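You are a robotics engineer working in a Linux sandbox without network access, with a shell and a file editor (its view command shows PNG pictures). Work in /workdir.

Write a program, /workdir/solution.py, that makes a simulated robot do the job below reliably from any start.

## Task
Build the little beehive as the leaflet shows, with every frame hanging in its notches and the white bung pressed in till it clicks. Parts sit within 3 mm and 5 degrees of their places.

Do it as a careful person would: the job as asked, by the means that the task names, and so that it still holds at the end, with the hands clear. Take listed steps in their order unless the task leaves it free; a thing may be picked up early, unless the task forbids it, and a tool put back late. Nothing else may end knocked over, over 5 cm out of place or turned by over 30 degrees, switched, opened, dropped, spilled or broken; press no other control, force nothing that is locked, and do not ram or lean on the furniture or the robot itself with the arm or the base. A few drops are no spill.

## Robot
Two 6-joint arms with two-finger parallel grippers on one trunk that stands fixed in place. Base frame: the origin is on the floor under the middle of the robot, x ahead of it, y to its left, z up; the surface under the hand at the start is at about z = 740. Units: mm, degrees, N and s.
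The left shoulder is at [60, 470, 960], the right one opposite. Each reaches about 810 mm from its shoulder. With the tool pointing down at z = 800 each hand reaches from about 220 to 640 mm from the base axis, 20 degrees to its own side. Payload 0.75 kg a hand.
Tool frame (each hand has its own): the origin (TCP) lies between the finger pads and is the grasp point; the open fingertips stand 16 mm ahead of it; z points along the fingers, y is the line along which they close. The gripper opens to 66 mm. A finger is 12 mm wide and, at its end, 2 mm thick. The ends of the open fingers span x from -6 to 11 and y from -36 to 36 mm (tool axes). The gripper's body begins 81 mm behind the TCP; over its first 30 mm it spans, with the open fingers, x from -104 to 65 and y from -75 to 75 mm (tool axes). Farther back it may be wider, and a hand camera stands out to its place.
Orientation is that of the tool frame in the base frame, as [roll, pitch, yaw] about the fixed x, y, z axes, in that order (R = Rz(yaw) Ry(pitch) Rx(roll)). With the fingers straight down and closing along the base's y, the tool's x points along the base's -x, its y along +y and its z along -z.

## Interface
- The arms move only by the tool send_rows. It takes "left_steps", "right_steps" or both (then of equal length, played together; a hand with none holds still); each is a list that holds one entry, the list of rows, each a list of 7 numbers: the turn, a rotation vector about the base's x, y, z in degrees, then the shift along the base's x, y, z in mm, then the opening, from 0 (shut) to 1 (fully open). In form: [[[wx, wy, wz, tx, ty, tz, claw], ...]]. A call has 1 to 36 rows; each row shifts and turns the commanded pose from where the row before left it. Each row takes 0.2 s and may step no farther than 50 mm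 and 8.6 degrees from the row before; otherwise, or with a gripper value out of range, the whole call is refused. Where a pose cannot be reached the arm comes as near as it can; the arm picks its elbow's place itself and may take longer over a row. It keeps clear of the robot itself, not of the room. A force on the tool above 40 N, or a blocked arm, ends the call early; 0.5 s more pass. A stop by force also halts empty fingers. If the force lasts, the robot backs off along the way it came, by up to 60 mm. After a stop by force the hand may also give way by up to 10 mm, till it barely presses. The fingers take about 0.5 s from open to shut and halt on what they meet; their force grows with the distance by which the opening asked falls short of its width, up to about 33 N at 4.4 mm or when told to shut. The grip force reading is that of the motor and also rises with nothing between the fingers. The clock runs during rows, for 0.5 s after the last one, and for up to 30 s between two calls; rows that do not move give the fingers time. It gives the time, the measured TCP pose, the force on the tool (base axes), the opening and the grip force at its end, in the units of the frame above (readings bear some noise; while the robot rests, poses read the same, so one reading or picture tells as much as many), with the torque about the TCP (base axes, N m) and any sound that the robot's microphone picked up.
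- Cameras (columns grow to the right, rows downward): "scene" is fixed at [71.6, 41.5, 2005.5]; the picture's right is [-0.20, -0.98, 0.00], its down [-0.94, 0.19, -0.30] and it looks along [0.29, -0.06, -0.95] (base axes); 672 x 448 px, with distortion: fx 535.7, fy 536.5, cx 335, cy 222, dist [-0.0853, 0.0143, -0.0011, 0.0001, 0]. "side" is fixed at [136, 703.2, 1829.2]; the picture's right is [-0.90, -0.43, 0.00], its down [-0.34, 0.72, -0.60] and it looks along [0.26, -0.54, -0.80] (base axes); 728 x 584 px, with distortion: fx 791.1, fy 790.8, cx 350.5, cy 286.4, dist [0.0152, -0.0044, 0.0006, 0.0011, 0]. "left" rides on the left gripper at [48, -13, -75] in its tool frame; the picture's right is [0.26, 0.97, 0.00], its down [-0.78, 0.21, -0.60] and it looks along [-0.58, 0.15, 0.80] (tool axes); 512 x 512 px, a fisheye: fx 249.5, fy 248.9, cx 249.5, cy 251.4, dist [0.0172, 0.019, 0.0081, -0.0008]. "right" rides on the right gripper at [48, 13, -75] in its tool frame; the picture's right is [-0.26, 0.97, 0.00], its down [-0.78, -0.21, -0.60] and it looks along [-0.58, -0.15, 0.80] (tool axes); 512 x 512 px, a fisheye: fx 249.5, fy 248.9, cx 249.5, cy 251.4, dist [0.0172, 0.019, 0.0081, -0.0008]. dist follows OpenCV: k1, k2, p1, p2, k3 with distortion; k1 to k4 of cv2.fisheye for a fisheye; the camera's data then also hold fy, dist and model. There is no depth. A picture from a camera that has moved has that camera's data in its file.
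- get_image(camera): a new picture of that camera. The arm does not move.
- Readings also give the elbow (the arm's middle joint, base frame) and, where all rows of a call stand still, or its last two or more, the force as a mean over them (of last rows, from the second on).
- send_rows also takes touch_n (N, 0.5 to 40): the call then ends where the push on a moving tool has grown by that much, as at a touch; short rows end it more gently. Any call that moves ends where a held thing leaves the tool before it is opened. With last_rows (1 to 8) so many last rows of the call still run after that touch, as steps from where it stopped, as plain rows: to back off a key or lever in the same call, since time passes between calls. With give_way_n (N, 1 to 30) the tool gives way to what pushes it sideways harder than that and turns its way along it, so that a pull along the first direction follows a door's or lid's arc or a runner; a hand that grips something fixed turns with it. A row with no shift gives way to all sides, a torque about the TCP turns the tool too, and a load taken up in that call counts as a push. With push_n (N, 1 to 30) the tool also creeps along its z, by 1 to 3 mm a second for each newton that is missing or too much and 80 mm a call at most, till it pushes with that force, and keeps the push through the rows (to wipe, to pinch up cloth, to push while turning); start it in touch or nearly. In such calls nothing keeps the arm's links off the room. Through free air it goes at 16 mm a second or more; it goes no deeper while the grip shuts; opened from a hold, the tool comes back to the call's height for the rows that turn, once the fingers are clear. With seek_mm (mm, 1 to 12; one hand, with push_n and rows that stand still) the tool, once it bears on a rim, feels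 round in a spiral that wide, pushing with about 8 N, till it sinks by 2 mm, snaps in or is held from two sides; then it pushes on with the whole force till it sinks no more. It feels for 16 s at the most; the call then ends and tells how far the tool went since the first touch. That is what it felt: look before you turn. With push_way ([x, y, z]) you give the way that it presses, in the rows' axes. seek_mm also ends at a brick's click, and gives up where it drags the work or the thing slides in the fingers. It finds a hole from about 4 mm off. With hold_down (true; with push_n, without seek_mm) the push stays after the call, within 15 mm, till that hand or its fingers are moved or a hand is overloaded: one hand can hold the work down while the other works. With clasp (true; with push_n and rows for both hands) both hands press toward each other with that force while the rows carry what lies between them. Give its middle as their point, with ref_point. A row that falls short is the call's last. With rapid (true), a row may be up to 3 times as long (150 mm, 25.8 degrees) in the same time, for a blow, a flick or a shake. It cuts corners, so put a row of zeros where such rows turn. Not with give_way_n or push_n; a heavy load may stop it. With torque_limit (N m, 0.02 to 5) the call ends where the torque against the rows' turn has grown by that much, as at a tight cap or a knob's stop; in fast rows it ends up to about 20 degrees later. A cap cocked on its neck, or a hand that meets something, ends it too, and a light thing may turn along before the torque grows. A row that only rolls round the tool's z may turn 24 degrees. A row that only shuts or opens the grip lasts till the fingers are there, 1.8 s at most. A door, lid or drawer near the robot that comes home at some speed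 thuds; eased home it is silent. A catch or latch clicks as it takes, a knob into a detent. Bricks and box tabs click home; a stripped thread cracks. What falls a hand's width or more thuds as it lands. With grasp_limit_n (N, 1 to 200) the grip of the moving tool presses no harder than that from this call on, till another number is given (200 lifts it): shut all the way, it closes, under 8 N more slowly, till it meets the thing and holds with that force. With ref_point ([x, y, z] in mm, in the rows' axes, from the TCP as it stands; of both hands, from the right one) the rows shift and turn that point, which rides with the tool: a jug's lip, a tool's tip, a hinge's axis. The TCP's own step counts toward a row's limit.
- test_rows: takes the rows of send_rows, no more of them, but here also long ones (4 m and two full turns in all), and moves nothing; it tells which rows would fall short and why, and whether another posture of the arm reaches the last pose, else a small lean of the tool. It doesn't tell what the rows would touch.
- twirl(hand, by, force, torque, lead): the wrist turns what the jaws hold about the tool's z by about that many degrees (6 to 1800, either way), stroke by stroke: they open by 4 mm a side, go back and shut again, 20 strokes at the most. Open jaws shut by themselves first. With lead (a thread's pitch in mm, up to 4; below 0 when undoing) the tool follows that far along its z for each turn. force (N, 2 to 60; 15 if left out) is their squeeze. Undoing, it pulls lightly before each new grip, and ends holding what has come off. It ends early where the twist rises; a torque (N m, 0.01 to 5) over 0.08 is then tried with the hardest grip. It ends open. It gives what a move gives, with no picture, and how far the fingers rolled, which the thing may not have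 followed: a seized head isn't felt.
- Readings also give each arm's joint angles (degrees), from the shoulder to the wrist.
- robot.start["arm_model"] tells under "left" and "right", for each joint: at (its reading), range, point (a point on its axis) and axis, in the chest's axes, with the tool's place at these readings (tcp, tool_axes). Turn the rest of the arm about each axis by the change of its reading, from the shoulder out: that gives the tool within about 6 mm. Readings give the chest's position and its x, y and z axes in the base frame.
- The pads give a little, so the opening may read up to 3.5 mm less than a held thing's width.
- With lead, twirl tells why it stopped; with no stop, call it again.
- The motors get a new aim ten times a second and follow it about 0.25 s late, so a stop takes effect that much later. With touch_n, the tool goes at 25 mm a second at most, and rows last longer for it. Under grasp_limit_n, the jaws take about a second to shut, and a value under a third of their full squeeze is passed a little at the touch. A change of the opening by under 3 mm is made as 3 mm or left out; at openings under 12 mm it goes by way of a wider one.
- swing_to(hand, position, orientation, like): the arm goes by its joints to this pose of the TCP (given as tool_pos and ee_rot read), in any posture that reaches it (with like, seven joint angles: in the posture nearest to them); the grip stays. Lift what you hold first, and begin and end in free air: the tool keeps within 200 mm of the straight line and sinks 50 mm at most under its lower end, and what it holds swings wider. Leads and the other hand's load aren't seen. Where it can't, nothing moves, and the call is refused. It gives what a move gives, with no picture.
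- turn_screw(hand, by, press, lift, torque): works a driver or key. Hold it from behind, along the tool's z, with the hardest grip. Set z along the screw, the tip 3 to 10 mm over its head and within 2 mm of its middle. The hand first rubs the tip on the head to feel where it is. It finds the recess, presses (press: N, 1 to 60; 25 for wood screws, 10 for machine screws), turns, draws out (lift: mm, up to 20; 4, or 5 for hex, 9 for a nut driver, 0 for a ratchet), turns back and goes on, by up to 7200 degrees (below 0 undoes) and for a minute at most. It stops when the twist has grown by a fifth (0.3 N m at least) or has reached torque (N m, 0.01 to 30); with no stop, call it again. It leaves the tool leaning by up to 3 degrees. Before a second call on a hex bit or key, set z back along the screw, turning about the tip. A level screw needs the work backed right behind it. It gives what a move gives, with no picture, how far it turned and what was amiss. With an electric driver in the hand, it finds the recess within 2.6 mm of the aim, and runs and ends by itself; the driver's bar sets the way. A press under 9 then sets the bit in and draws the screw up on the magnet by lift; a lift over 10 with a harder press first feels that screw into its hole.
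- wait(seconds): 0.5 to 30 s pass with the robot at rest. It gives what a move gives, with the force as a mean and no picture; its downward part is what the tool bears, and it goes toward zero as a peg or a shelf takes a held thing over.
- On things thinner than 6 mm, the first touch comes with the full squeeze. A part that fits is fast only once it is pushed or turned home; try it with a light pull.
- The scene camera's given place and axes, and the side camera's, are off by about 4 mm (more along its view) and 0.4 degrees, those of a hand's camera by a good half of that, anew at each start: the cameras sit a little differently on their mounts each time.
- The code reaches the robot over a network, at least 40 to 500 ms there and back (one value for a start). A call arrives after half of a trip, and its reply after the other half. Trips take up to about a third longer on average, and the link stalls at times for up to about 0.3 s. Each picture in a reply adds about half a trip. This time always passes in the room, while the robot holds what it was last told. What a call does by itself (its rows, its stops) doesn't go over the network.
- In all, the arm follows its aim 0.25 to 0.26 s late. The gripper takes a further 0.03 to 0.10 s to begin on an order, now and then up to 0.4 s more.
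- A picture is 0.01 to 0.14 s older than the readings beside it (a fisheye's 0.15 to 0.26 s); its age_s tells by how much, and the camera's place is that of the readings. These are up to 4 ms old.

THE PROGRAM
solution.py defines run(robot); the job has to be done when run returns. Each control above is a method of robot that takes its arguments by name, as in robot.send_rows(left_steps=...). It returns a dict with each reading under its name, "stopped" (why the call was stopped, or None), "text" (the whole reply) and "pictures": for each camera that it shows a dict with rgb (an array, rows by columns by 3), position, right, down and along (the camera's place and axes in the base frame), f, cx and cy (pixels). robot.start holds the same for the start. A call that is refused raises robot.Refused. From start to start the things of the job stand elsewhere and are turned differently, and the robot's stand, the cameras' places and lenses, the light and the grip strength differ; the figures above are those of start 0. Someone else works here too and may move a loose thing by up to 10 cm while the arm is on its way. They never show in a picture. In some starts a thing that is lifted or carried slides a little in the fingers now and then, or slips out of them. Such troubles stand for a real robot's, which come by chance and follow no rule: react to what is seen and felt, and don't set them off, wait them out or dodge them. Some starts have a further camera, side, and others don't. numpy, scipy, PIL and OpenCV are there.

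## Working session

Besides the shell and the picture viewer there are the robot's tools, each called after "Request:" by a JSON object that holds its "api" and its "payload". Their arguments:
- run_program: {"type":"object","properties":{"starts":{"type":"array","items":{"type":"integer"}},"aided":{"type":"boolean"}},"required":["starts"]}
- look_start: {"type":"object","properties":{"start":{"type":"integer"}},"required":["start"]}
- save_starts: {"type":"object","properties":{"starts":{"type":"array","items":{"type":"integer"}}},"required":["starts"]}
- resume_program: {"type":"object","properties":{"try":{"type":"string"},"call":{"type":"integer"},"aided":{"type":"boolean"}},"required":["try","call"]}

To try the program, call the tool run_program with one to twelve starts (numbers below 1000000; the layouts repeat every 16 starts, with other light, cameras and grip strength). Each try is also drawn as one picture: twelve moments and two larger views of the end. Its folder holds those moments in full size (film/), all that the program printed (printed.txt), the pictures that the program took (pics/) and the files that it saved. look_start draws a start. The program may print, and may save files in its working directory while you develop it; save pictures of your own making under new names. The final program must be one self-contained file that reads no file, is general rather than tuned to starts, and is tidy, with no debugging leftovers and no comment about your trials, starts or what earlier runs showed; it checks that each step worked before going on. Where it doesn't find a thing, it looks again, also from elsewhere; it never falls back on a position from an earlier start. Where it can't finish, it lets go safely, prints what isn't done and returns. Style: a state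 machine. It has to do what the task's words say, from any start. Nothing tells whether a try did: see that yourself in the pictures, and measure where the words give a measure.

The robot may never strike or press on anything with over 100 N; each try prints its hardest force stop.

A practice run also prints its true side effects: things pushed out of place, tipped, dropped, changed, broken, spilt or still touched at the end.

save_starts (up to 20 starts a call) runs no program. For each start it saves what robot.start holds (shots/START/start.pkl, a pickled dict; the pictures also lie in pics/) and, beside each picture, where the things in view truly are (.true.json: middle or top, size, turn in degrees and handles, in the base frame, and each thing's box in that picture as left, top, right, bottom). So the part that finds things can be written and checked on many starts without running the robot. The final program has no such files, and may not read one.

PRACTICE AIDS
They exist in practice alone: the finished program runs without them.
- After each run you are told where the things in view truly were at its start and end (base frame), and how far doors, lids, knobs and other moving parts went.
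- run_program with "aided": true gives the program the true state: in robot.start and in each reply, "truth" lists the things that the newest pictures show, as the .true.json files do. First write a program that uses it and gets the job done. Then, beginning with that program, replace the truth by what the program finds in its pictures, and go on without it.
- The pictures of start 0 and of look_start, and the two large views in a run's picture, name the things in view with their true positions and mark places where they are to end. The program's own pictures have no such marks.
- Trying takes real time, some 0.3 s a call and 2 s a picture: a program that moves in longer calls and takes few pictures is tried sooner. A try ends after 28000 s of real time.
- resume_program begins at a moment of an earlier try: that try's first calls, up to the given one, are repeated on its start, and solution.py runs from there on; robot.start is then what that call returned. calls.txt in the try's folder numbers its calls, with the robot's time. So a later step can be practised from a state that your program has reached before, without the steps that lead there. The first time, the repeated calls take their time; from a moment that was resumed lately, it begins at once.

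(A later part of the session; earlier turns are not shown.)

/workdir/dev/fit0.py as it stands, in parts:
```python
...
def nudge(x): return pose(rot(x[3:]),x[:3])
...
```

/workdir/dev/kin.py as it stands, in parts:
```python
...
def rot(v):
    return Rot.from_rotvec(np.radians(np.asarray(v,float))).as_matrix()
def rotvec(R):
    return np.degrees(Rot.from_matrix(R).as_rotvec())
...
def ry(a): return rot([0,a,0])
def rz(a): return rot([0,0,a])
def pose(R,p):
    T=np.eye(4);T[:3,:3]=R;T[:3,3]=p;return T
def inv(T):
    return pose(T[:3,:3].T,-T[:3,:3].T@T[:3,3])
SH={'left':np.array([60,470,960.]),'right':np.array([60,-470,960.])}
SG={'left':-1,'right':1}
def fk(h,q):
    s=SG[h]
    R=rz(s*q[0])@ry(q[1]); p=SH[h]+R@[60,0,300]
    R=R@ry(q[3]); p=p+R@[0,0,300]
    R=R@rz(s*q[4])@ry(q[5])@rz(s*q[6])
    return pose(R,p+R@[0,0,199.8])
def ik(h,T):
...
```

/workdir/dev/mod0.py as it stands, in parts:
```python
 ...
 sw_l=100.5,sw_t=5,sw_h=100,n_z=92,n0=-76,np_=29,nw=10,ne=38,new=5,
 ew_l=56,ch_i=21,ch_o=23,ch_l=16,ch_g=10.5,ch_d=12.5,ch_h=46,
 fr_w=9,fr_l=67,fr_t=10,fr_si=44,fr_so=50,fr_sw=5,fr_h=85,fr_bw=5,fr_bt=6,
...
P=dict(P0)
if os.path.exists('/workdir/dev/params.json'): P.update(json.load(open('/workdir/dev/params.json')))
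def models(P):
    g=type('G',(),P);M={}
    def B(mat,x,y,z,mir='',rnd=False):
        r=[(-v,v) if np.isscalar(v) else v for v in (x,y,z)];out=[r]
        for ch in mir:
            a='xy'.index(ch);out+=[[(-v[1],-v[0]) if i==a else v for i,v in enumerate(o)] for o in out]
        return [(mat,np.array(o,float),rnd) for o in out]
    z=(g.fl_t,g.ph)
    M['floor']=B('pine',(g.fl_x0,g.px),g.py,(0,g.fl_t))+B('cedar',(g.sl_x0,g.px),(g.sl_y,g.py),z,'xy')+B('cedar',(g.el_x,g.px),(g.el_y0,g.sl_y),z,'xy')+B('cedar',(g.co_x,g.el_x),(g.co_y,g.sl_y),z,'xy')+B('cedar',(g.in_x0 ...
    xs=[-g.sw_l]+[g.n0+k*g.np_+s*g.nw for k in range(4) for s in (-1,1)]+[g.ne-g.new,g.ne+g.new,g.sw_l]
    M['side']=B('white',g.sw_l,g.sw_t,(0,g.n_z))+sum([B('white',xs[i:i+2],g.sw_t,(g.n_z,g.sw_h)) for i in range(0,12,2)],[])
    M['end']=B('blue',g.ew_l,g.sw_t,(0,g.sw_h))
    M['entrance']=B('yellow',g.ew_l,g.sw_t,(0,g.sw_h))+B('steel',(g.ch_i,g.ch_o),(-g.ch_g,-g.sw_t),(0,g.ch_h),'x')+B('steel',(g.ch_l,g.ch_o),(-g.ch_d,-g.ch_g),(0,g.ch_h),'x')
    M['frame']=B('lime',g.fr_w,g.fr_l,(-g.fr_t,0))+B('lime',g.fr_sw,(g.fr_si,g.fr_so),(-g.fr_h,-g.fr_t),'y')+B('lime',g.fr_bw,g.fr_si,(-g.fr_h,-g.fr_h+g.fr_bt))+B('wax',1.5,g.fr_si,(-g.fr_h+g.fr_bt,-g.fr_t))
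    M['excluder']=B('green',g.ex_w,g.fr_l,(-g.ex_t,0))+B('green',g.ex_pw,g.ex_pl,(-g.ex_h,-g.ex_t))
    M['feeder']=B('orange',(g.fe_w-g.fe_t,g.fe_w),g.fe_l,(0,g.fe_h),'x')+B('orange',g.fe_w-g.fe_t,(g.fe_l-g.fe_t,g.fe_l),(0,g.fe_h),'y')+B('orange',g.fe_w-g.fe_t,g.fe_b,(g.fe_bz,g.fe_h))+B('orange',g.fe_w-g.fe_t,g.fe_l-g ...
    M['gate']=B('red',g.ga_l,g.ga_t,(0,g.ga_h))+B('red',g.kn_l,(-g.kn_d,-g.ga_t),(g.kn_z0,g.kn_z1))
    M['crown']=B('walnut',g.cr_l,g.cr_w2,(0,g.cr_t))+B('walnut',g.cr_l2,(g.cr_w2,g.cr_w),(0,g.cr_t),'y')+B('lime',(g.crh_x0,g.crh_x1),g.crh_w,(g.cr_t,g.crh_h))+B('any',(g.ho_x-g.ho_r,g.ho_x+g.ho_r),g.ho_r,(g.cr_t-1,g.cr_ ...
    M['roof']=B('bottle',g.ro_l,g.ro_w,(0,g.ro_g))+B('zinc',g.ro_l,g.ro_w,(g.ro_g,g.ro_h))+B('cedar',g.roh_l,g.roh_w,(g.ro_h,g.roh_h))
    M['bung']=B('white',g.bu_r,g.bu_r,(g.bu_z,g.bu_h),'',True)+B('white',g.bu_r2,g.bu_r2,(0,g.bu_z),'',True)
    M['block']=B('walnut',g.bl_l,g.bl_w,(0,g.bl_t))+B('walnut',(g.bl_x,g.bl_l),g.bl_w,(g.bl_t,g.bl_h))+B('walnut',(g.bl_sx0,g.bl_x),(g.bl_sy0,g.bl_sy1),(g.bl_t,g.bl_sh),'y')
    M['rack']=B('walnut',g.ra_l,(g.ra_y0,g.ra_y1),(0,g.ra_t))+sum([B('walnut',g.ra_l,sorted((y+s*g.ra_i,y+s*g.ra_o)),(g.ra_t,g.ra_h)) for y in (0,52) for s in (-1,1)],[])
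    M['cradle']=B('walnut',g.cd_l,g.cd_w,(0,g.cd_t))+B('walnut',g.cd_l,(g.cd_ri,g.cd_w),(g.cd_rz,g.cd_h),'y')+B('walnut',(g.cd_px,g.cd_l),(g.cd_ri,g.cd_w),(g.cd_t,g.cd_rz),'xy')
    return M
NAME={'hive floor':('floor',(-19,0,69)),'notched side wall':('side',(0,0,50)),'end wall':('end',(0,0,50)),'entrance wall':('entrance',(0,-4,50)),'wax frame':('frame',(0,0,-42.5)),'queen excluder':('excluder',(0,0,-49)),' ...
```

View /workdir/dev/a.png

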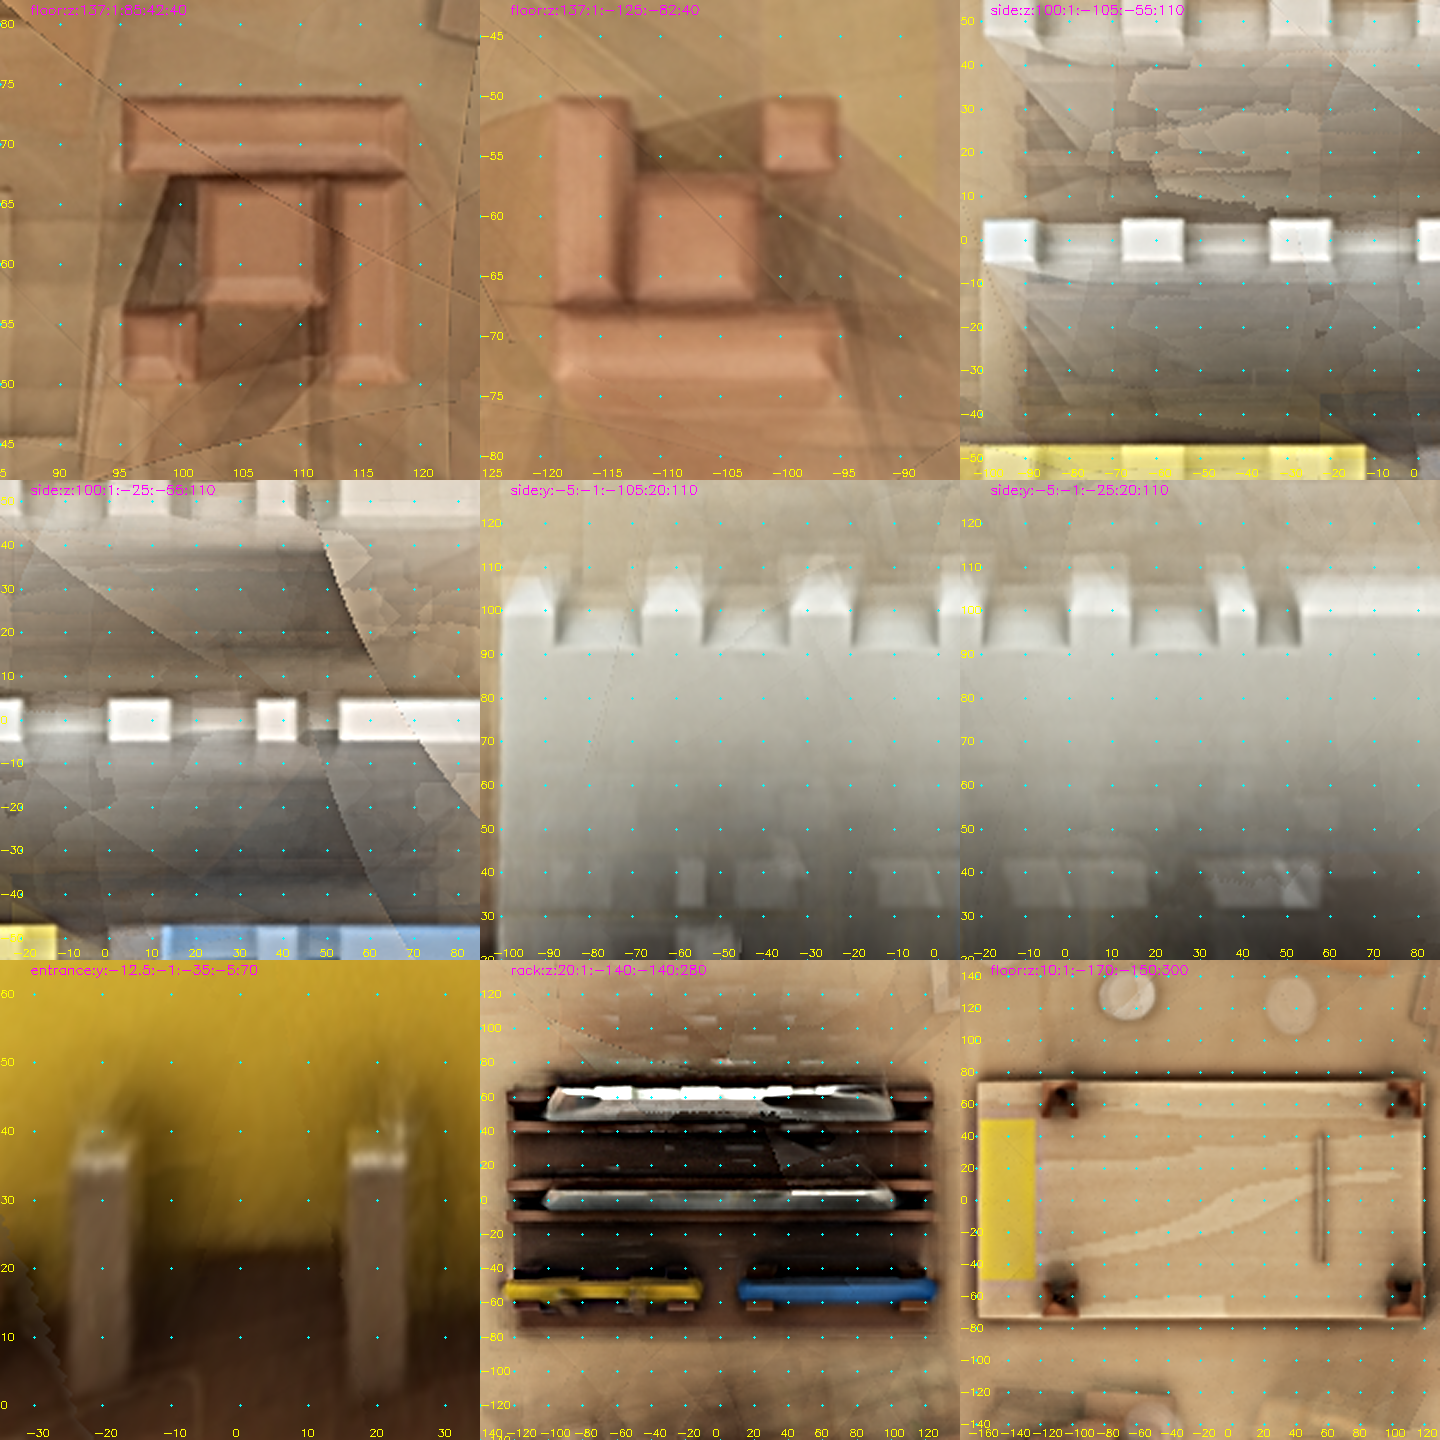

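```bash
cd /workdir/dev && python3 - <<'E'
import json,re
s=open('mod0.py').read();P=json.load(open('params.json'))
new=dict(n0=-78.5,np_=34.2,ne=48,ch_h=36,ri_x0=56,ri_x1=59,ri_h=18,fl_t=12,fr_t=8,ex_t=8,kn_l=12,kn_z0=40,kn_z1=52,crh_w=8,bl_h=18,bl_t=3,bl_sy1=12,cr_l2=94,cr_w2=49,px=118.8,fl_x0=-159,ye_x1=-123,fe_w=17,bu_h=20,bu_z=10,cd_rz=86,cd_px=100,sl_x0=95.3,el_x=112.6)
for k,v in new.items(): s=re.sub(r'\b%s=[-\d.]+'%k,'%s=%s'%(k,v),s,1);P[k]=v
s=s.replace("(-19,0,69)","(-20,0,69)").replace("M['entrance']=B('yellow',g.ew_l,g.sw_t,(0,g.sw_h))","M['entrance']=B('yellow',g.ew_l,g.sw_t,(g.do_h,g.sw_h))+B('yellow',(g.do_w,g.ew_l),g.sw_t,(0,g.do_h),'x')").replace("ew_l=56,","ew_l=56,do_h=22,do_w=15,")
s=s.replace("for s in (-1,1)],[])\n    M['cradle']","for s in (-1,1)],[])+sum([B('walnut',x,sorted((-52+s*g.ra_i,-52+s*g.ra_o)),(g.ra_t,g.ra_h),'x') for x in ((16,31),(105,120)) for s in (-1,1)],[])\n    M['cradle']")
open('mod0.py','w').write(s);json.dump(P,open('params.json','w'))
E
export OMP_NUM_THREADS=1 OPENBLAS_NUM_THREADS=1; python3 b2.py 2.5 2 2 1.5 1.5; python3 slice.py 4 370 feeder:z:84:1:-60:-60:120 feeder:x:-17:-1:-60:-20:120 crown:z:6:1:30:-30:100 gate:z:52:1:-25:-35:50 gate:y:-21.5:-1:-30:0:60 bung:z:19:1:-25:-25:50 cradle:y:-67:-1:-125:-60:250 cradle:z:102:1:-125:-125:250 excluder:x:1:1:-75:-125:150 frame:x:-7:-1:-75:-125:150 entrance:z:36:1:-30:-35:60 block:z:20:1:-65:-65:130
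```

```text
2.5 0.7361492934529802
2.0 0.7570837178592418
2.0 0.7585426676850021
1.5 0.7620842056250663
1.5 0.7606120913374939
fl_t=11.4 fl_x0=-158.5 px=118.8 py=73.8 ph=137.8 sl_y=67.5 sl_x0=95.3 el_x=112.5 el_y0=50.3 co_x=101.4 co_y=56.4 in_x0=95.3 in_x1=101.4 in_y0=50.3 in_y1=56.3 ri_x0=56.0 ri_x1=56.8 ri_y=40.1? ri_h=14.6 ye_x0=-156.9 ye_x1=-123.3 ye_y=50.0 sw_l=100.4 sw_t=5.0 sw_h=99.8 n_z=91.5 n0=-78.0 np_=34.0 nw=9.9 ne=48.0 new=4.9 ew_l=56.0 do_h=21.1? do_w=15.8? ch_i=20.8 ch_o=24.5 ch_l=15.7 ch_g=10.9? ch_d=12.4 ch_h=35.8 fr_w=9.2 fr_l=67.0 fr_t=7.8 fr_si=45.9 fr_so=52.6 fr_sw=7.7 fr_h=85.0 fr_bw=4.7 fr_bt=6.6 ex_w=4.1 ex_t=7.5 ex_pw=1.2 ex_pl=54.7 ex_h=98.0 fe_w=16.3 fe_l=53.9 fe_h=84.0 fe_t=2.6 fe_b=6.3 fe_bz=67.4? ga_l=19.6 ga_t=1.9 ga_h=51.7 kn_l=12.0 kn_d=21.1 kn_z0=40.3 kn_z1=50.9 cr_l=112.0 cr_w=67.0 cr_t=5.2 cr_l2=93.9 cr_w2=48.9 crh_x0=-29.5 crh_x1=29.8 crh_w=7.8 crh_h=20.8 ho_x=76.2 ho_r=11.0 ro_l=127.4 ro_w=82.5 ro_g=26.0 ro_h=36.8 roh_l=44.0 roh_w=8.4 roh_h=54.2 bu_r=15.1 bu_h=18.5 bu_z=6.4 bu_r2=9.1? bl_l=57.4 bl_w=29.9 bl_t=2.0 bl_x=2.5 bl_h=17.5 bl_sx0=-57.2 bl_sy0=2.4 bl_sy1=11.6 bl_sh=25.4 ra_l=124.0 ra_y0=-74.6 ra_y1=74.1 ra_t=8.0 ra_h=19.1 ra_i=5.8 ra_o=11.9 cd_l=114.2 cd_w=66.5 cd_t=6.9 cd_h=101.5 cd_ri=57.4 cd_rz=86.2 cd_px=100.1<stdin>:4: DeprecationWarning: 'count' is passed as positional argument
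```

View /workdir/dev/a.png

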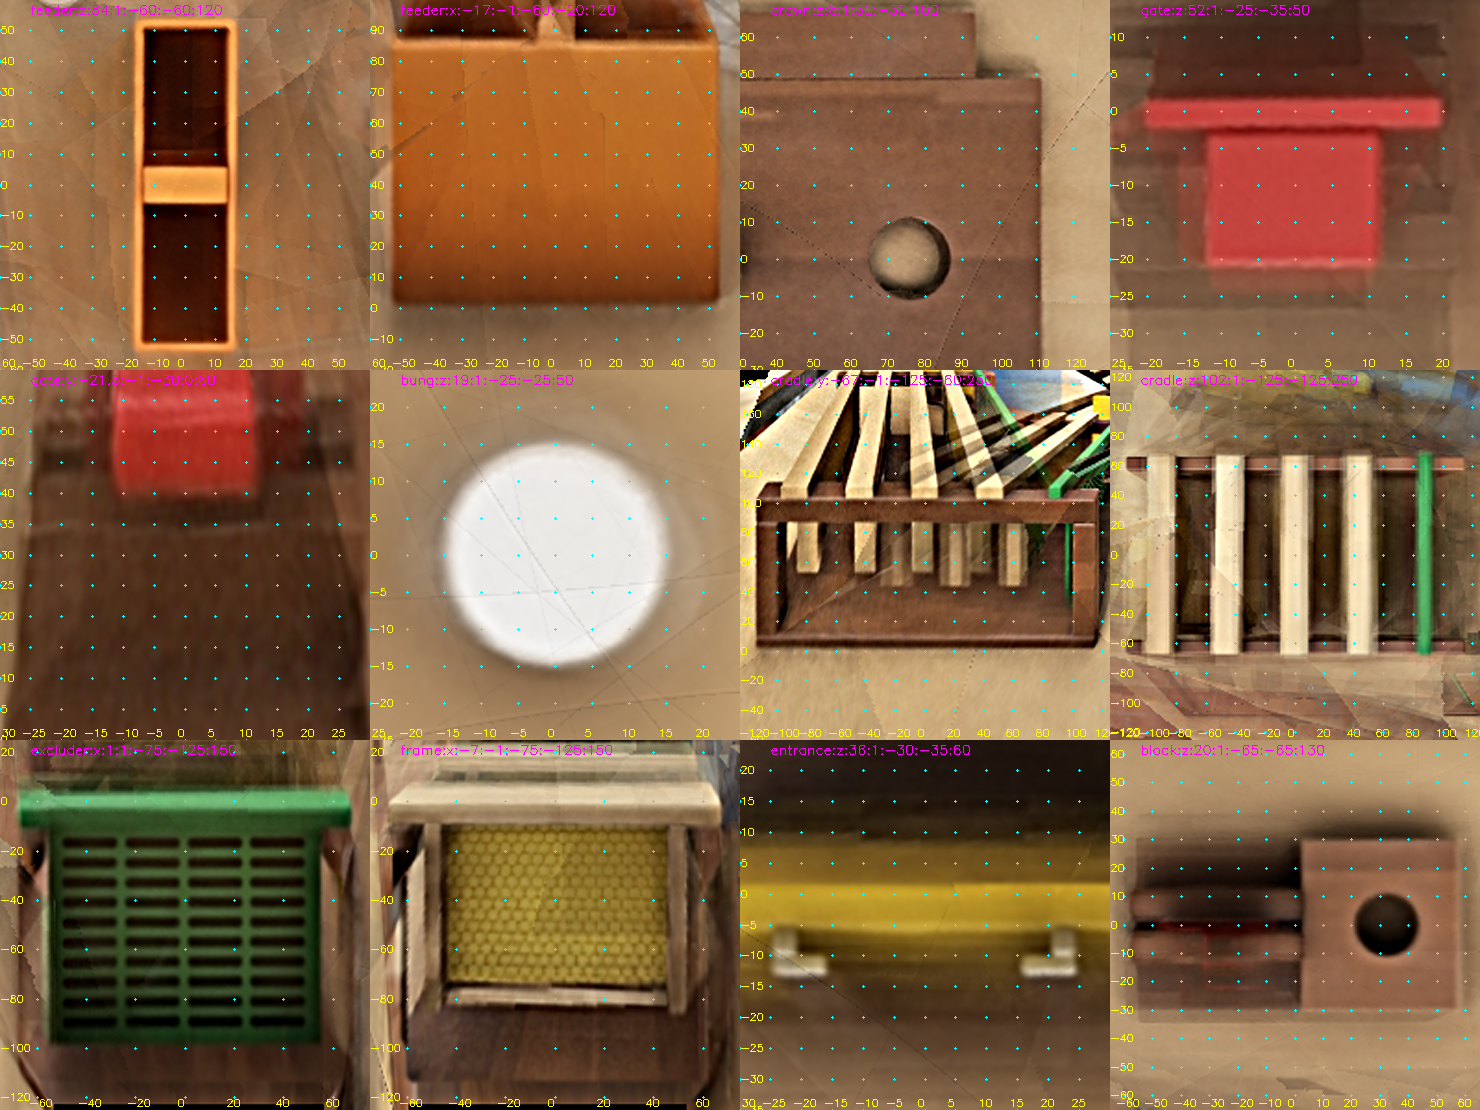

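```bash
cd /workdir/dev && cat > k1.py <<'E'
from fit0 import *
from scipy.optimize import least_squares
D=pickle.load(open('ba.pkl','rb'))
MT={'left':pose(Rot.from_euler('ZXZ',[-104.83,36.63,180],degrees=True).as_matrix(),[47.8,-13.4,-75.5]),'right':pose(Rot.from_euler('ZXZ',[-75.17,36.63,180],degrees=True).as_matrix(),[48.1,12.6,-75.05])}
JI=[0,1,3,4,5,6]
def tw(X): return np.r_[X[:3,3],rotvec(X[:3,:3])]
def grav(h,q):
    def U(q):
        s=SG[h];R=rz(s*q[0])@ry(q[1]);e=R@[60,0,300];R=R@ry(q[3]);w=e+R@[0,0,300];R=R@rz(s*q[4])@ry(q[5]);return (1.2*e[2]+1.0*w[2]+.7*(w+R@[0,0,90])[2])/100
    return np.array([(U(q+.01*np.eye(7)[j])-U(q))/np.radians(.01) for j in range(7)])
if __name__=='__main__':
  for d in D[:4]:
    for h in SH:
        V=[v for v in d['V'] if v['h']==h and v['q'][0]>.62];Q=np.array([ik(h,v['T0']@inv(MT[h])) for v in V]);G=np.array([grav(h,q) for q in Q])
        def res(x):
            x=np.r_[x,np.zeros(40)];dq=np.zeros(7);dq[JI]=x[:6];c=np.zeros(7);c[[1,3,4,5]]=x[12:16];b=np.zeros(7);b[[4,5]]=x[16:18]
            return np.array([tw(inv(fk(h,q+dq-c*g-b*np.tanh(g/.03))@nudge(x[6:12]))@v['T']@inv(MT[h])) for q,g,v in zip(Q,G,V)])
        for n in (6,12,16,18):
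            pr=np.r_[[3]*6,[2.2]*3,[3]*3,[.1,.1,2,2],1,1][:n]
            x=least_squares(lambda x:np.r_[(res(x)*[1,1,1,3,3,3]).ravel(),x/pr],np.zeros(n),loss='soft_l1').x
            print(h,len(V),n,(1.48*np.median(abs(res(x)),0)).round(2),x.round(2) if n in(12,18) else '')
E
python3 k1.py
```

```text
left 27 6 [2.92 3.89 1.72 0.28 0.25 0.18] 
left 27 12 [1.44 2.98 1.08 0.14 0.23 0.19] [-0.35 -1.19  1.7   2.68 -2.8   1.21  1.35  2.36 -0.99 -0.23 -0.23 -1.19]
left 27 16 [1.29 2.41 0.87 0.2  0.2  0.11] 
left 27 18 [1.44 2.62 0.83 0.23 0.2  0.13] [-0.36 -2.08  1.48  2.63 -2.63  1.22  1.32  2.38  0.66 -0.23 -0.39 -1.19  0.07  0.05  0.96  0.18  0.16 -0.01]
right 19 6 [2.05 1.4  1.27 0.14 0.22 0.08] 
right 19 12 [1.38 0.84 0.6  0.16 0.12 0.11] [-0.78 -0.6   1.    2.6  -1.46 -3.16  0.94 -1.47 -2.91  0.03 -0.18 -3.17]
right 19 16 [1.19 1.13 0.68 0.24 0.17 0.07] 
right 19 18 [1.09 1.23 0.68 0.25 0.16 0.09] [-0.8  -1.27  0.95  2.6  -1.36 -3.18  1.   -1.31 -1.88  0.02 -0.19 -3.18  0.05  0.02  0.71 -0.03 -0.04  0.02]
left 27 6 [1.29 2.02 1.25 0.39 0.26 0.09] 
left 27 12 [1.15 1.48 0.96 0.16 0.18 0.05] [-0.9   0.36 -0.6   1.41  1.44  0.09  0.31 -1.46 -2.04  0.29 -0.11 -0.09]
left 27 16 [1.25 1.01 0.71 0.13 0.21 0.06] 
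left 27 18 [1.17 0.97 0.72 0.15 0.24 0.06] [-0.9   0.98 -0.47  1.44  1.39  0.09  0.31 -1.43 -2.43  0.29 -0.1  -0.09 -0.05 -0.03 -0.04  0.33 -0.08  0.02]
right 24 6 [1.91 2.1  0.91 0.2  0.15 0.23] 
right 24 12 [1.28 1.4  0.86 0.16 0.13 0.15] [-0.07 -0.63  0.88  1.11 -1.67  1.36  2.41  0.09 -0.23 -0.05  0.11  1.36]
right 24 16 [1.09 1.38 0.65 0.17 0.1  0.13] 
right 24 18 [1.17 1.05 0.68 0.17 0.13 0.13] [-0.05 -1.28  0.65  1.08 -1.64  1.37  2.04 -0.05  0.15 -0.06  0.03  1.38  0.05  0.06  0.35 -0.8   0.1   0.17]
left 27 6 [1.54 4.69 0.85 0.22 0.29 0.09] 
left 27 12 [0.66 0.67 0.7  0.21 0.2  0.1 ] [ 0.85 -0.04  0.04 -2.01 -0.29  0.42 -0.67  4.14  0.75 -0.18 -0.18 -0.47]
left 27 16 [0.65 0.68 0.67 0.21 0.19 0.11] 
left 27 18 [0.67 0.55 0.66 0.22 0.17 0.1 ] [ 0.85 -0.14  0.01 -2.01 -0.27  0.42 -0.67  4.15  1.05 -0.18 -0.2  -0.47  0.01  0.   -0.02  0.13  0.08 -0.  ]
right 24 6 [3.86 2.48 0.74 0.21 0.13 0.1 ] 
right 24 12 [0.82 0.43 0.41 0.13 0.13 0.13] [ 0.97 -0.14  0.36 -1.67 -1.33  0.19 -4.46 -0.13  1.92  0.07 -0.14  0.18]
right 24 16 [0.83 0.34 0.68 0.13 0.09 0.07] 
right 24 18 [0.78 0.31 0.7  0.13 0.09 0.07] [ 0.99 -0.54  0.39 -1.65 -1.31  0.22 -4.39 -0.35  2.64  0.08 -0.15  0.2   0.03  0.    0.71 -0.21  0.    0.1 ]
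left 24 6 [4.24 4.01 2.07 0.11 0.21 0.07] 
left 24 12 [0.68 0.8  0.53 0.11 0.15 0.13] [ 0.96  0.47 -0.64 -2.93  0.73 -0.98 -2.89  2.88  6.57 -0.1  -0.05  0.98]
left 24 16 [0.72 0.72 0.63 0.14 0.2  0.08] 
left 24 18 [0.7  0.8  0.62 0.1  0.22 0.09] [ 0.96  0.61 -0.41 -2.92  0.72 -0.98 -2.87  2.92  6.34 -0.1  -0.04  0.98 -0.01 -0.05 -0.29  0.28  0.02 -0.06]
right 24 6 [7.59 2.39 1.25 0.35 0.42 0.14] 
right 24 12 [0.65 0.76 1.14 0.19 0.15 0.11] [-0.91 -0.04 -0.13  2.18  0.47  0.04 -4.98 -0.37  4.67 -0.26 -0.3   0.01]
right 24 16 [0.71 0.74 0.99 0.16 0.17 0.11] 
right 24 18 [0.75 0.65 0.99 0.13 0.15 0.1 ] [-0.91  0.2  -0.33  2.18  0.5   0.05 -4.99 -0.4   4.63 -0.27 -0.32  0.01 -0.02  0.03 -0.13  0.21  0.06 -0.04]
```

```bash
cd /workdir/dev && cat > k2.py <<'E'
from k1 import *
def fk2(h,q,L,B):
    s=SG[h]
    R=rot([B[3],B[4],0])@rz(s*q[0]);p=SH[h]+B[:3]+R@[L[2],L[3],0];R=R@ry(q[1]); p=p+R@[60,0,300+L[0]]
    R=R@ry(q[3]); p=p+R@[0,0,300+L[1]]
    R=R@rz(s*q[4])@ry(q[5]);p=p+R@[L[4],L[5],0];R=R@rz(s*q[6])
    return pose(R,p+R@[0,0,199.8])
PR=dict(dq=[3]*6,m=[5]*3+[.3]*3,bt=[5]*3,br=[1]*2,L=[3]*2,L2=[3]*4,c=[.1,.1,1,1],sc=[.02]*6,bl=[.3]*6)
for d in D[:4]:
    for h in SH:
        V=[v for v in d['V'] if v['h']==h and v['q'][0]>.62];Q=np.array([ik(h,v['T0']@inv(MT[h])) for v in V]);G=np.array([grav(h,q) for q in Q])
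        for use in (['bt'],['L'],['bt','L'],['bt','L','c'],['bt','br','L','L2','c'],['bt','br','L','L2','c','sc']):
            use=['dq','m']+use;pr=np.concatenate([PR[k] for k in use])
            def res(x):
                p={k:np.zeros(len(v)) for k,v in PR.items()};p.update(zip(use,np.split(x,np.cumsum([len(PR[k]) for k in use]))))
                dq=np.insert(p['dq'],2,0);c=np.zeros(7);c[[1,3,4,5]]=p['c']
                return np.array([tw(inv(fk2(h,q+dq-c*g+np.insert(p['sc'],2,0)*(q-Q.mean(0)),np.r_[p['L'],p['L2']],np.r_[p['bt'],p['br']])@nudge(p['m']))@v['T']@inv(MT[h])) for q,g,v in zip(Q,G,V)])
            x=least_squares(lambda x:np.r_[(res(x)*[2,2,2,6,6,6]).ravel(),x/pr],np.zeros(len(pr)),loss='soft_l1',max_nfev=8).x
            print(h,use[2:],(1.48*np.median(abs(res(x)),0)).round(2),x[6:].round(2) if len(use)==5 else '')
E
python3 k2.py
```

```text
left ['bt'] [2.12 2.68 1.51 0.17 0.16 0.21] 
left ['L'] [1.96 3.09 1.72 0.18 0.15 0.22] 
left ['bt', 'L'] [1.62 2.71 1.61 0.15 0.2  0.27] 
left ['bt', 'L', 'c'] [0.98 2.04 0.64 0.16 0.12 0.08] [ 1.09  1.79 -0.24 -0.2  -0.26 -1.04 -2.14  0.86 -0.52 -1.21 -1.25  0.03  0.11  0.9  -0.1 ]
left ['bt', 'br', 'L', 'L2', 'c'] [4.15 3.14 4.28 0.79 0.84 0.39] 
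left ['bt', 'br', 'L', 'L2', 'c', 'sc'] [3.87 4.02 2.76 2.34 3.2  5.48] 
right ['bt'] [0.57 1.45 0.44 0.13 0.2  0.08] 
right ['L'] [0.53 1.18 0.55 0.15 0.19 0.07] 
right ['bt', 'L'] [0.99 0.66 0.65 0.1  0.24 0.05] 
right ['bt', 'L', 'c'] [2.63 2.45 5.21 0.52 0.97 1.08] [ 0.33 -0.56 -0.2  -0.33 -0.22 -2.32 -0.11 -0.45 -0.06 -0.22 -0.33 -0.01  0.17  0.31 -0.04]
right ['bt', 'br', 'L', 'L2', 'c'] [1.33 3.18 1.75 0.41 1.27 2.43] 
right ['bt', 'br', 'L', 'L2', 'c', 'sc'] [1.88 3.29 0.93 0.37 1.15 5.5 ] 
left ['bt'] [0.55 0.31 0.63 0.09 0.11 0.07] 
left ['L'] [1.   1.13 0.77 0.14 0.15 0.08] 
left ['bt', 'L'] [0.49 0.41 0.64 0.1  0.12 0.08] 
left ['bt', 'L', 'c'] [1.33 1.99 1.09 1.14 0.97 0.18] [ 0.01 -0.08 -0.07  0.07  0.01 -0.34  0.07  0.04  0.07  0.05 -0.01 -0.02  0.04 -0.04  0.02]
left ['bt', 'br', 'L', 'L2', 'c'] [1.37 2.41 1.04 0.31 0.28 0.11] 
left ['bt', 'br', 'L', 'L2', 'c', 'sc'] [2.91 4.59 1.99 1.11 1.3  0.3 ] 
right ['bt'] [0.73 0.63 0.58 0.1  0.08 0.1 ] 
right ['L'] [0.72 1.38 0.59 0.09 0.09 0.1 ] 
right ['bt', 'L'] [0.51 0.78 0.6  0.1  0.1  0.08] 
right ['bt', 'L', 'c'] [2.37 1.88 1.48 1.29 0.8  3.17] [ 0.14 -0.01 -0.02 -0.12 -0.05  0.44 -0.09 -0.03 -0.06 -0.08 -0.03 -0.03  0.03  0.13 -0.01]
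right ['bt', 'br', 'L', 'L2', 'c'] [3.18 1.39 1.54 0.91 0.53 2.27] 
right ['bt', 'br', 'L', 'L2', 'c', 'sc'] [1.53 0.87 1.44 1.68 1.   4.43] 
left ['bt'] [0.38 0.28 0.47 0.1  0.21 0.08] 
left ['L'] [0.62 0.71 0.7  0.2  0.22 0.09] 
left ['bt', 'L'] [0.39 0.24 0.44 0.11 0.21 0.08] 
left ['bt', 'L', 'c'] [0.33 0.21 0.52 0.13 0.15 0.09] [-0.94  4.02  1.02 -0.07 -0.23 -0.01 -2.78 -2.21  1.36 -0.43  0.76  0.    0.02  0.33  0.46]
left ['bt', 'br', 'L', 'L2', 'c'] [0.26 0.17 0.21 0.12 0.14 0.08] 
left ['bt', 'br', 'L', 'L2', 'c', 'sc'] [1.69 2.06 1.56 0.23 0.27 0.32] 
right ['bt'] [2.56 1.62 0.47 0.11 0.12 0.09] 
right ['L'] [2.71 1.6  0.5  0.11 0.12 0.1 ] 
right ['bt', 'L'] [2.67 1.42 0.49 0.11 0.12 0.09] 
right ['bt', 'L', 'c'] [4.6  1.36 1.67 1.33 1.24 0.63] [-0.05  0.04  0.04  0.08 -0.01 -0.16 -0.03  0.05 -0.02 -0.02  0.01  0.06 -0.17  0.   -0.03]
right ['bt', 'br', 'L', 'L2', 'c'] [4.67 1.36 1.8  1.35 1.11 0.58] 
right ['bt', 'br', 'L', 'L2', 'c', 'sc'] [5.56 4.59 1.65 1.79 0.76 1.69] 
left ['bt'] [0.98 0.44 0.7  0.15 0.13 0.51] 
left ['L'] [0.92 0.76 0.81 0.13 0.13 0.36] 
left ['bt', 'L'] [0.91 0.43 0.62 0.16 0.15 0.91] 
left ['bt', 'L', 'c'] [6.87 3.38 2.9  0.83 1.93 4.23] [-0.14  0.07  0.08 -0.22 -0.05  0.44  0.05 -0.01 -0.    0.01  0.04  0.09 -0.15 -0.11 -0.01]
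left ['bt', 'br', 'L', 'L2', 'c'] [6.31 2.89 3.44 0.62 1.6  4.21] 
left ['bt', 'br', 'L', 'L2', 'c', 'sc'] [5.08 2.45 2.75 1.5  1.41 6.04] 
right ['bt'] [0.7  0.62 0.83 0.1  0.14 0.1 ] 
right ['L'] [0.88 0.45 0.8  0.15 0.14 0.1 ] 
right ['bt', 'L'] [0.83 0.53 0.81 0.1  0.12 0.09] 
right ['bt', 'L', 'c'] [6.01 0.65 1.69 0.14 0.19 0.2 ] [-1.55 -0.57  0.96 -0.21 -0.3  -0.01  0.43 -0.27 -0.37 -0.39  0.12 -0.06  0.02 -0.45 -0.29]
right ['bt', 'br', 'L', 'L2', 'c'] [6.81 2.07 0.59 0.18 0.28 0.16] 
right ['bt', 'br', 'L', 'L2', 'c', 'sc'] [6.24 0.95 1.03 0.87 1.04 0.42] 
```

```bash
cd /workdir/dev && python3 - <<'E'
s=open('k2.py').read()
s=s.replace("            x=least_squares(lambda x:np.r_[(res(x)*[2,2,2,6,6,6]).ravel(),x/pr],np.zeros(len(pr)),loss='soft_l1',max_nfev=8).x\n","""            f=lambda x:(res(x)*[2,2,2,8,8,8]).ravel();x=np.zeros(len(pr));J=np.array([(f(e*.001)-f(x))/.001 for e in np.eye(len(x))]).T
            for it in range(12):
                r=f(x);w=1/(1+(r/3)**2*(it>1));x=x-np.linalg.solve(J.T@(J*w[:,None])+np.diag(1/pr**2),J.T@(w*r)+x/pr**2)
""").replace("print(h,use[2:],(1.48*np.median(abs(res(x)),0)).round(2),x[6:].round(2) if len(use)==5 else '')","r=res(x);print(*(1.48*np.median(abs(r),0)).reshape(2,3).mean(1).round(2),end=' | ')\n        print(h);print('   ',x[6:].round(2))").replace("(['bt'],['L'],['bt','L'],['bt','L','c'],['bt','br','L','L2','c'],['bt','br','L','L2','c','sc'])","([],['bt'],['bt','br'],['bt','br','c'],['bt','br','L','L2','c'],['bt','br','L','L2','c','sc'])")
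open('k2.py','w').write(s)
E
python3 k2.py
```

```text
1.99 0.14 | 0.29 0.08 | 0.24 0.09 | 0.24 0.08 | 0.24 0.07 | 0.27 0.07 | left
    [ 0.7   2.67  0.81 -0.11 -0.21 -0.02 -8.47  0.39  0.03 -0.05  0.14 -0.73 -0.88 -0.91 -0.19 -0.94 -0.11  0.03 -0.02  0.35  0.63  0.   -0.    0.    0.    0.   -0.  ]
1.05 0.1 | 0.4 0.14 | 0.34 0.07 | 0.39 0.07 | 0.35 0.06 | 0.37 0.07 | right
    [ 0.56 -1.5  -0.99  0.01 -0.03 -0.06 -3.65 -2.41  1.2   0.45 -0.59 -1.52 -1.86  0.95  0.48 -0.79  0.42  0.02  0.01 -0.14 -0.    0.    0.    0.   -0.   -0.    0.  ]
1.14 0.13 | 0.46 0.08 | 0.27 0.09 | 0.3 0.08 | 0.3 0.08 | 0.29 0.08 | left
    [ 0.91 -1.31 -0.15  0.16 -0.18 -0.01  5.08  1.27  0.92 -0.02  0.27 -0.33 -0.33  0.64  0.62 -0.17 -0.42  0.   -0.02  0.18  0.19 -0.   -0.   -0.   -0.   -0.   -0.  ]
1.24 0.11 | 0.54 0.09 | 0.42 0.09 | 0.38 0.08 | 0.37 0.08 | 0.36 0.07 | right
    [ 1.22 -0.38  0.37 -0.11  0.21  0.02 -6.57 -2.14  2.47  0.29 -0.11 -1.14 -1.38  2.25 -0.09 -0.1   0.73 -0.02 -0.06  0.19  0.37  0.    0.01  0.   -0.    0.   -0.  ]
0.69 0.17 | 0.38 0.13 | 0.27 0.11 | 0.24 0.11 | 0.2 0.12 | 0.26 0.11 | left
    [-0.9   3.9   1.24 -0.05 -0.24 -0.01 -1.86 -2.11  0.86  0.16 -0.19 -0.43 -0.25 -0.03 -0.04 -0.82 -0.01  0.06 -0.02  0.11  0.04  0.   -0.01 -0.   -0.   -0.    0.  ]
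0.54 0.12 | 0.43 0.12 | 0.41 0.11 | 0.41 0.09 | 0.36 0.09 | 0.38 0.08 | right
    [-4.68 -0.62  2.77 -0.08 -0.11  0.   -5.66  2.41 -1.48  0.12 -0.03  0.58 -1.14  1.42 -1.51  0.81  0.33  0.01 -0.03  0.15  0.37  0.   -0.   -0.   -0.    0.   -0.  ]
0.7 0.13 | 0.37 0.1 | 0.23 0.08 | 0.28 0.07 | 0.28 0.07 | 0.26 0.06 | left
    [-2.79  2.94  6.3  -0.01 -0.16  0.02  2.44 -1.82 -0.33  0.31 -0.16  0.5   1.85 -1.31  0.07 -0.28  0.31  0.03 -0.04  0.57  0.13 -0.   -0.01 -0.    0.   -0.   -0.  ]
0.83 0.14 | 0.55 0.1 | 0.3 0.07 | 0.33 0.06 | 0.26 0.08 | 0.29 0.08 | right
    [-4.86 -0.4   4.32 -0.1  -0.25  0.    1.07 -3.48 -0.51  0.34  0.2  -0.12  1.01  0.27 -0.24  0.6   0.76 -0.02 -0.02  0.1  -0.01 -0.    0.    0.    0.    0.   -0.  ]
```

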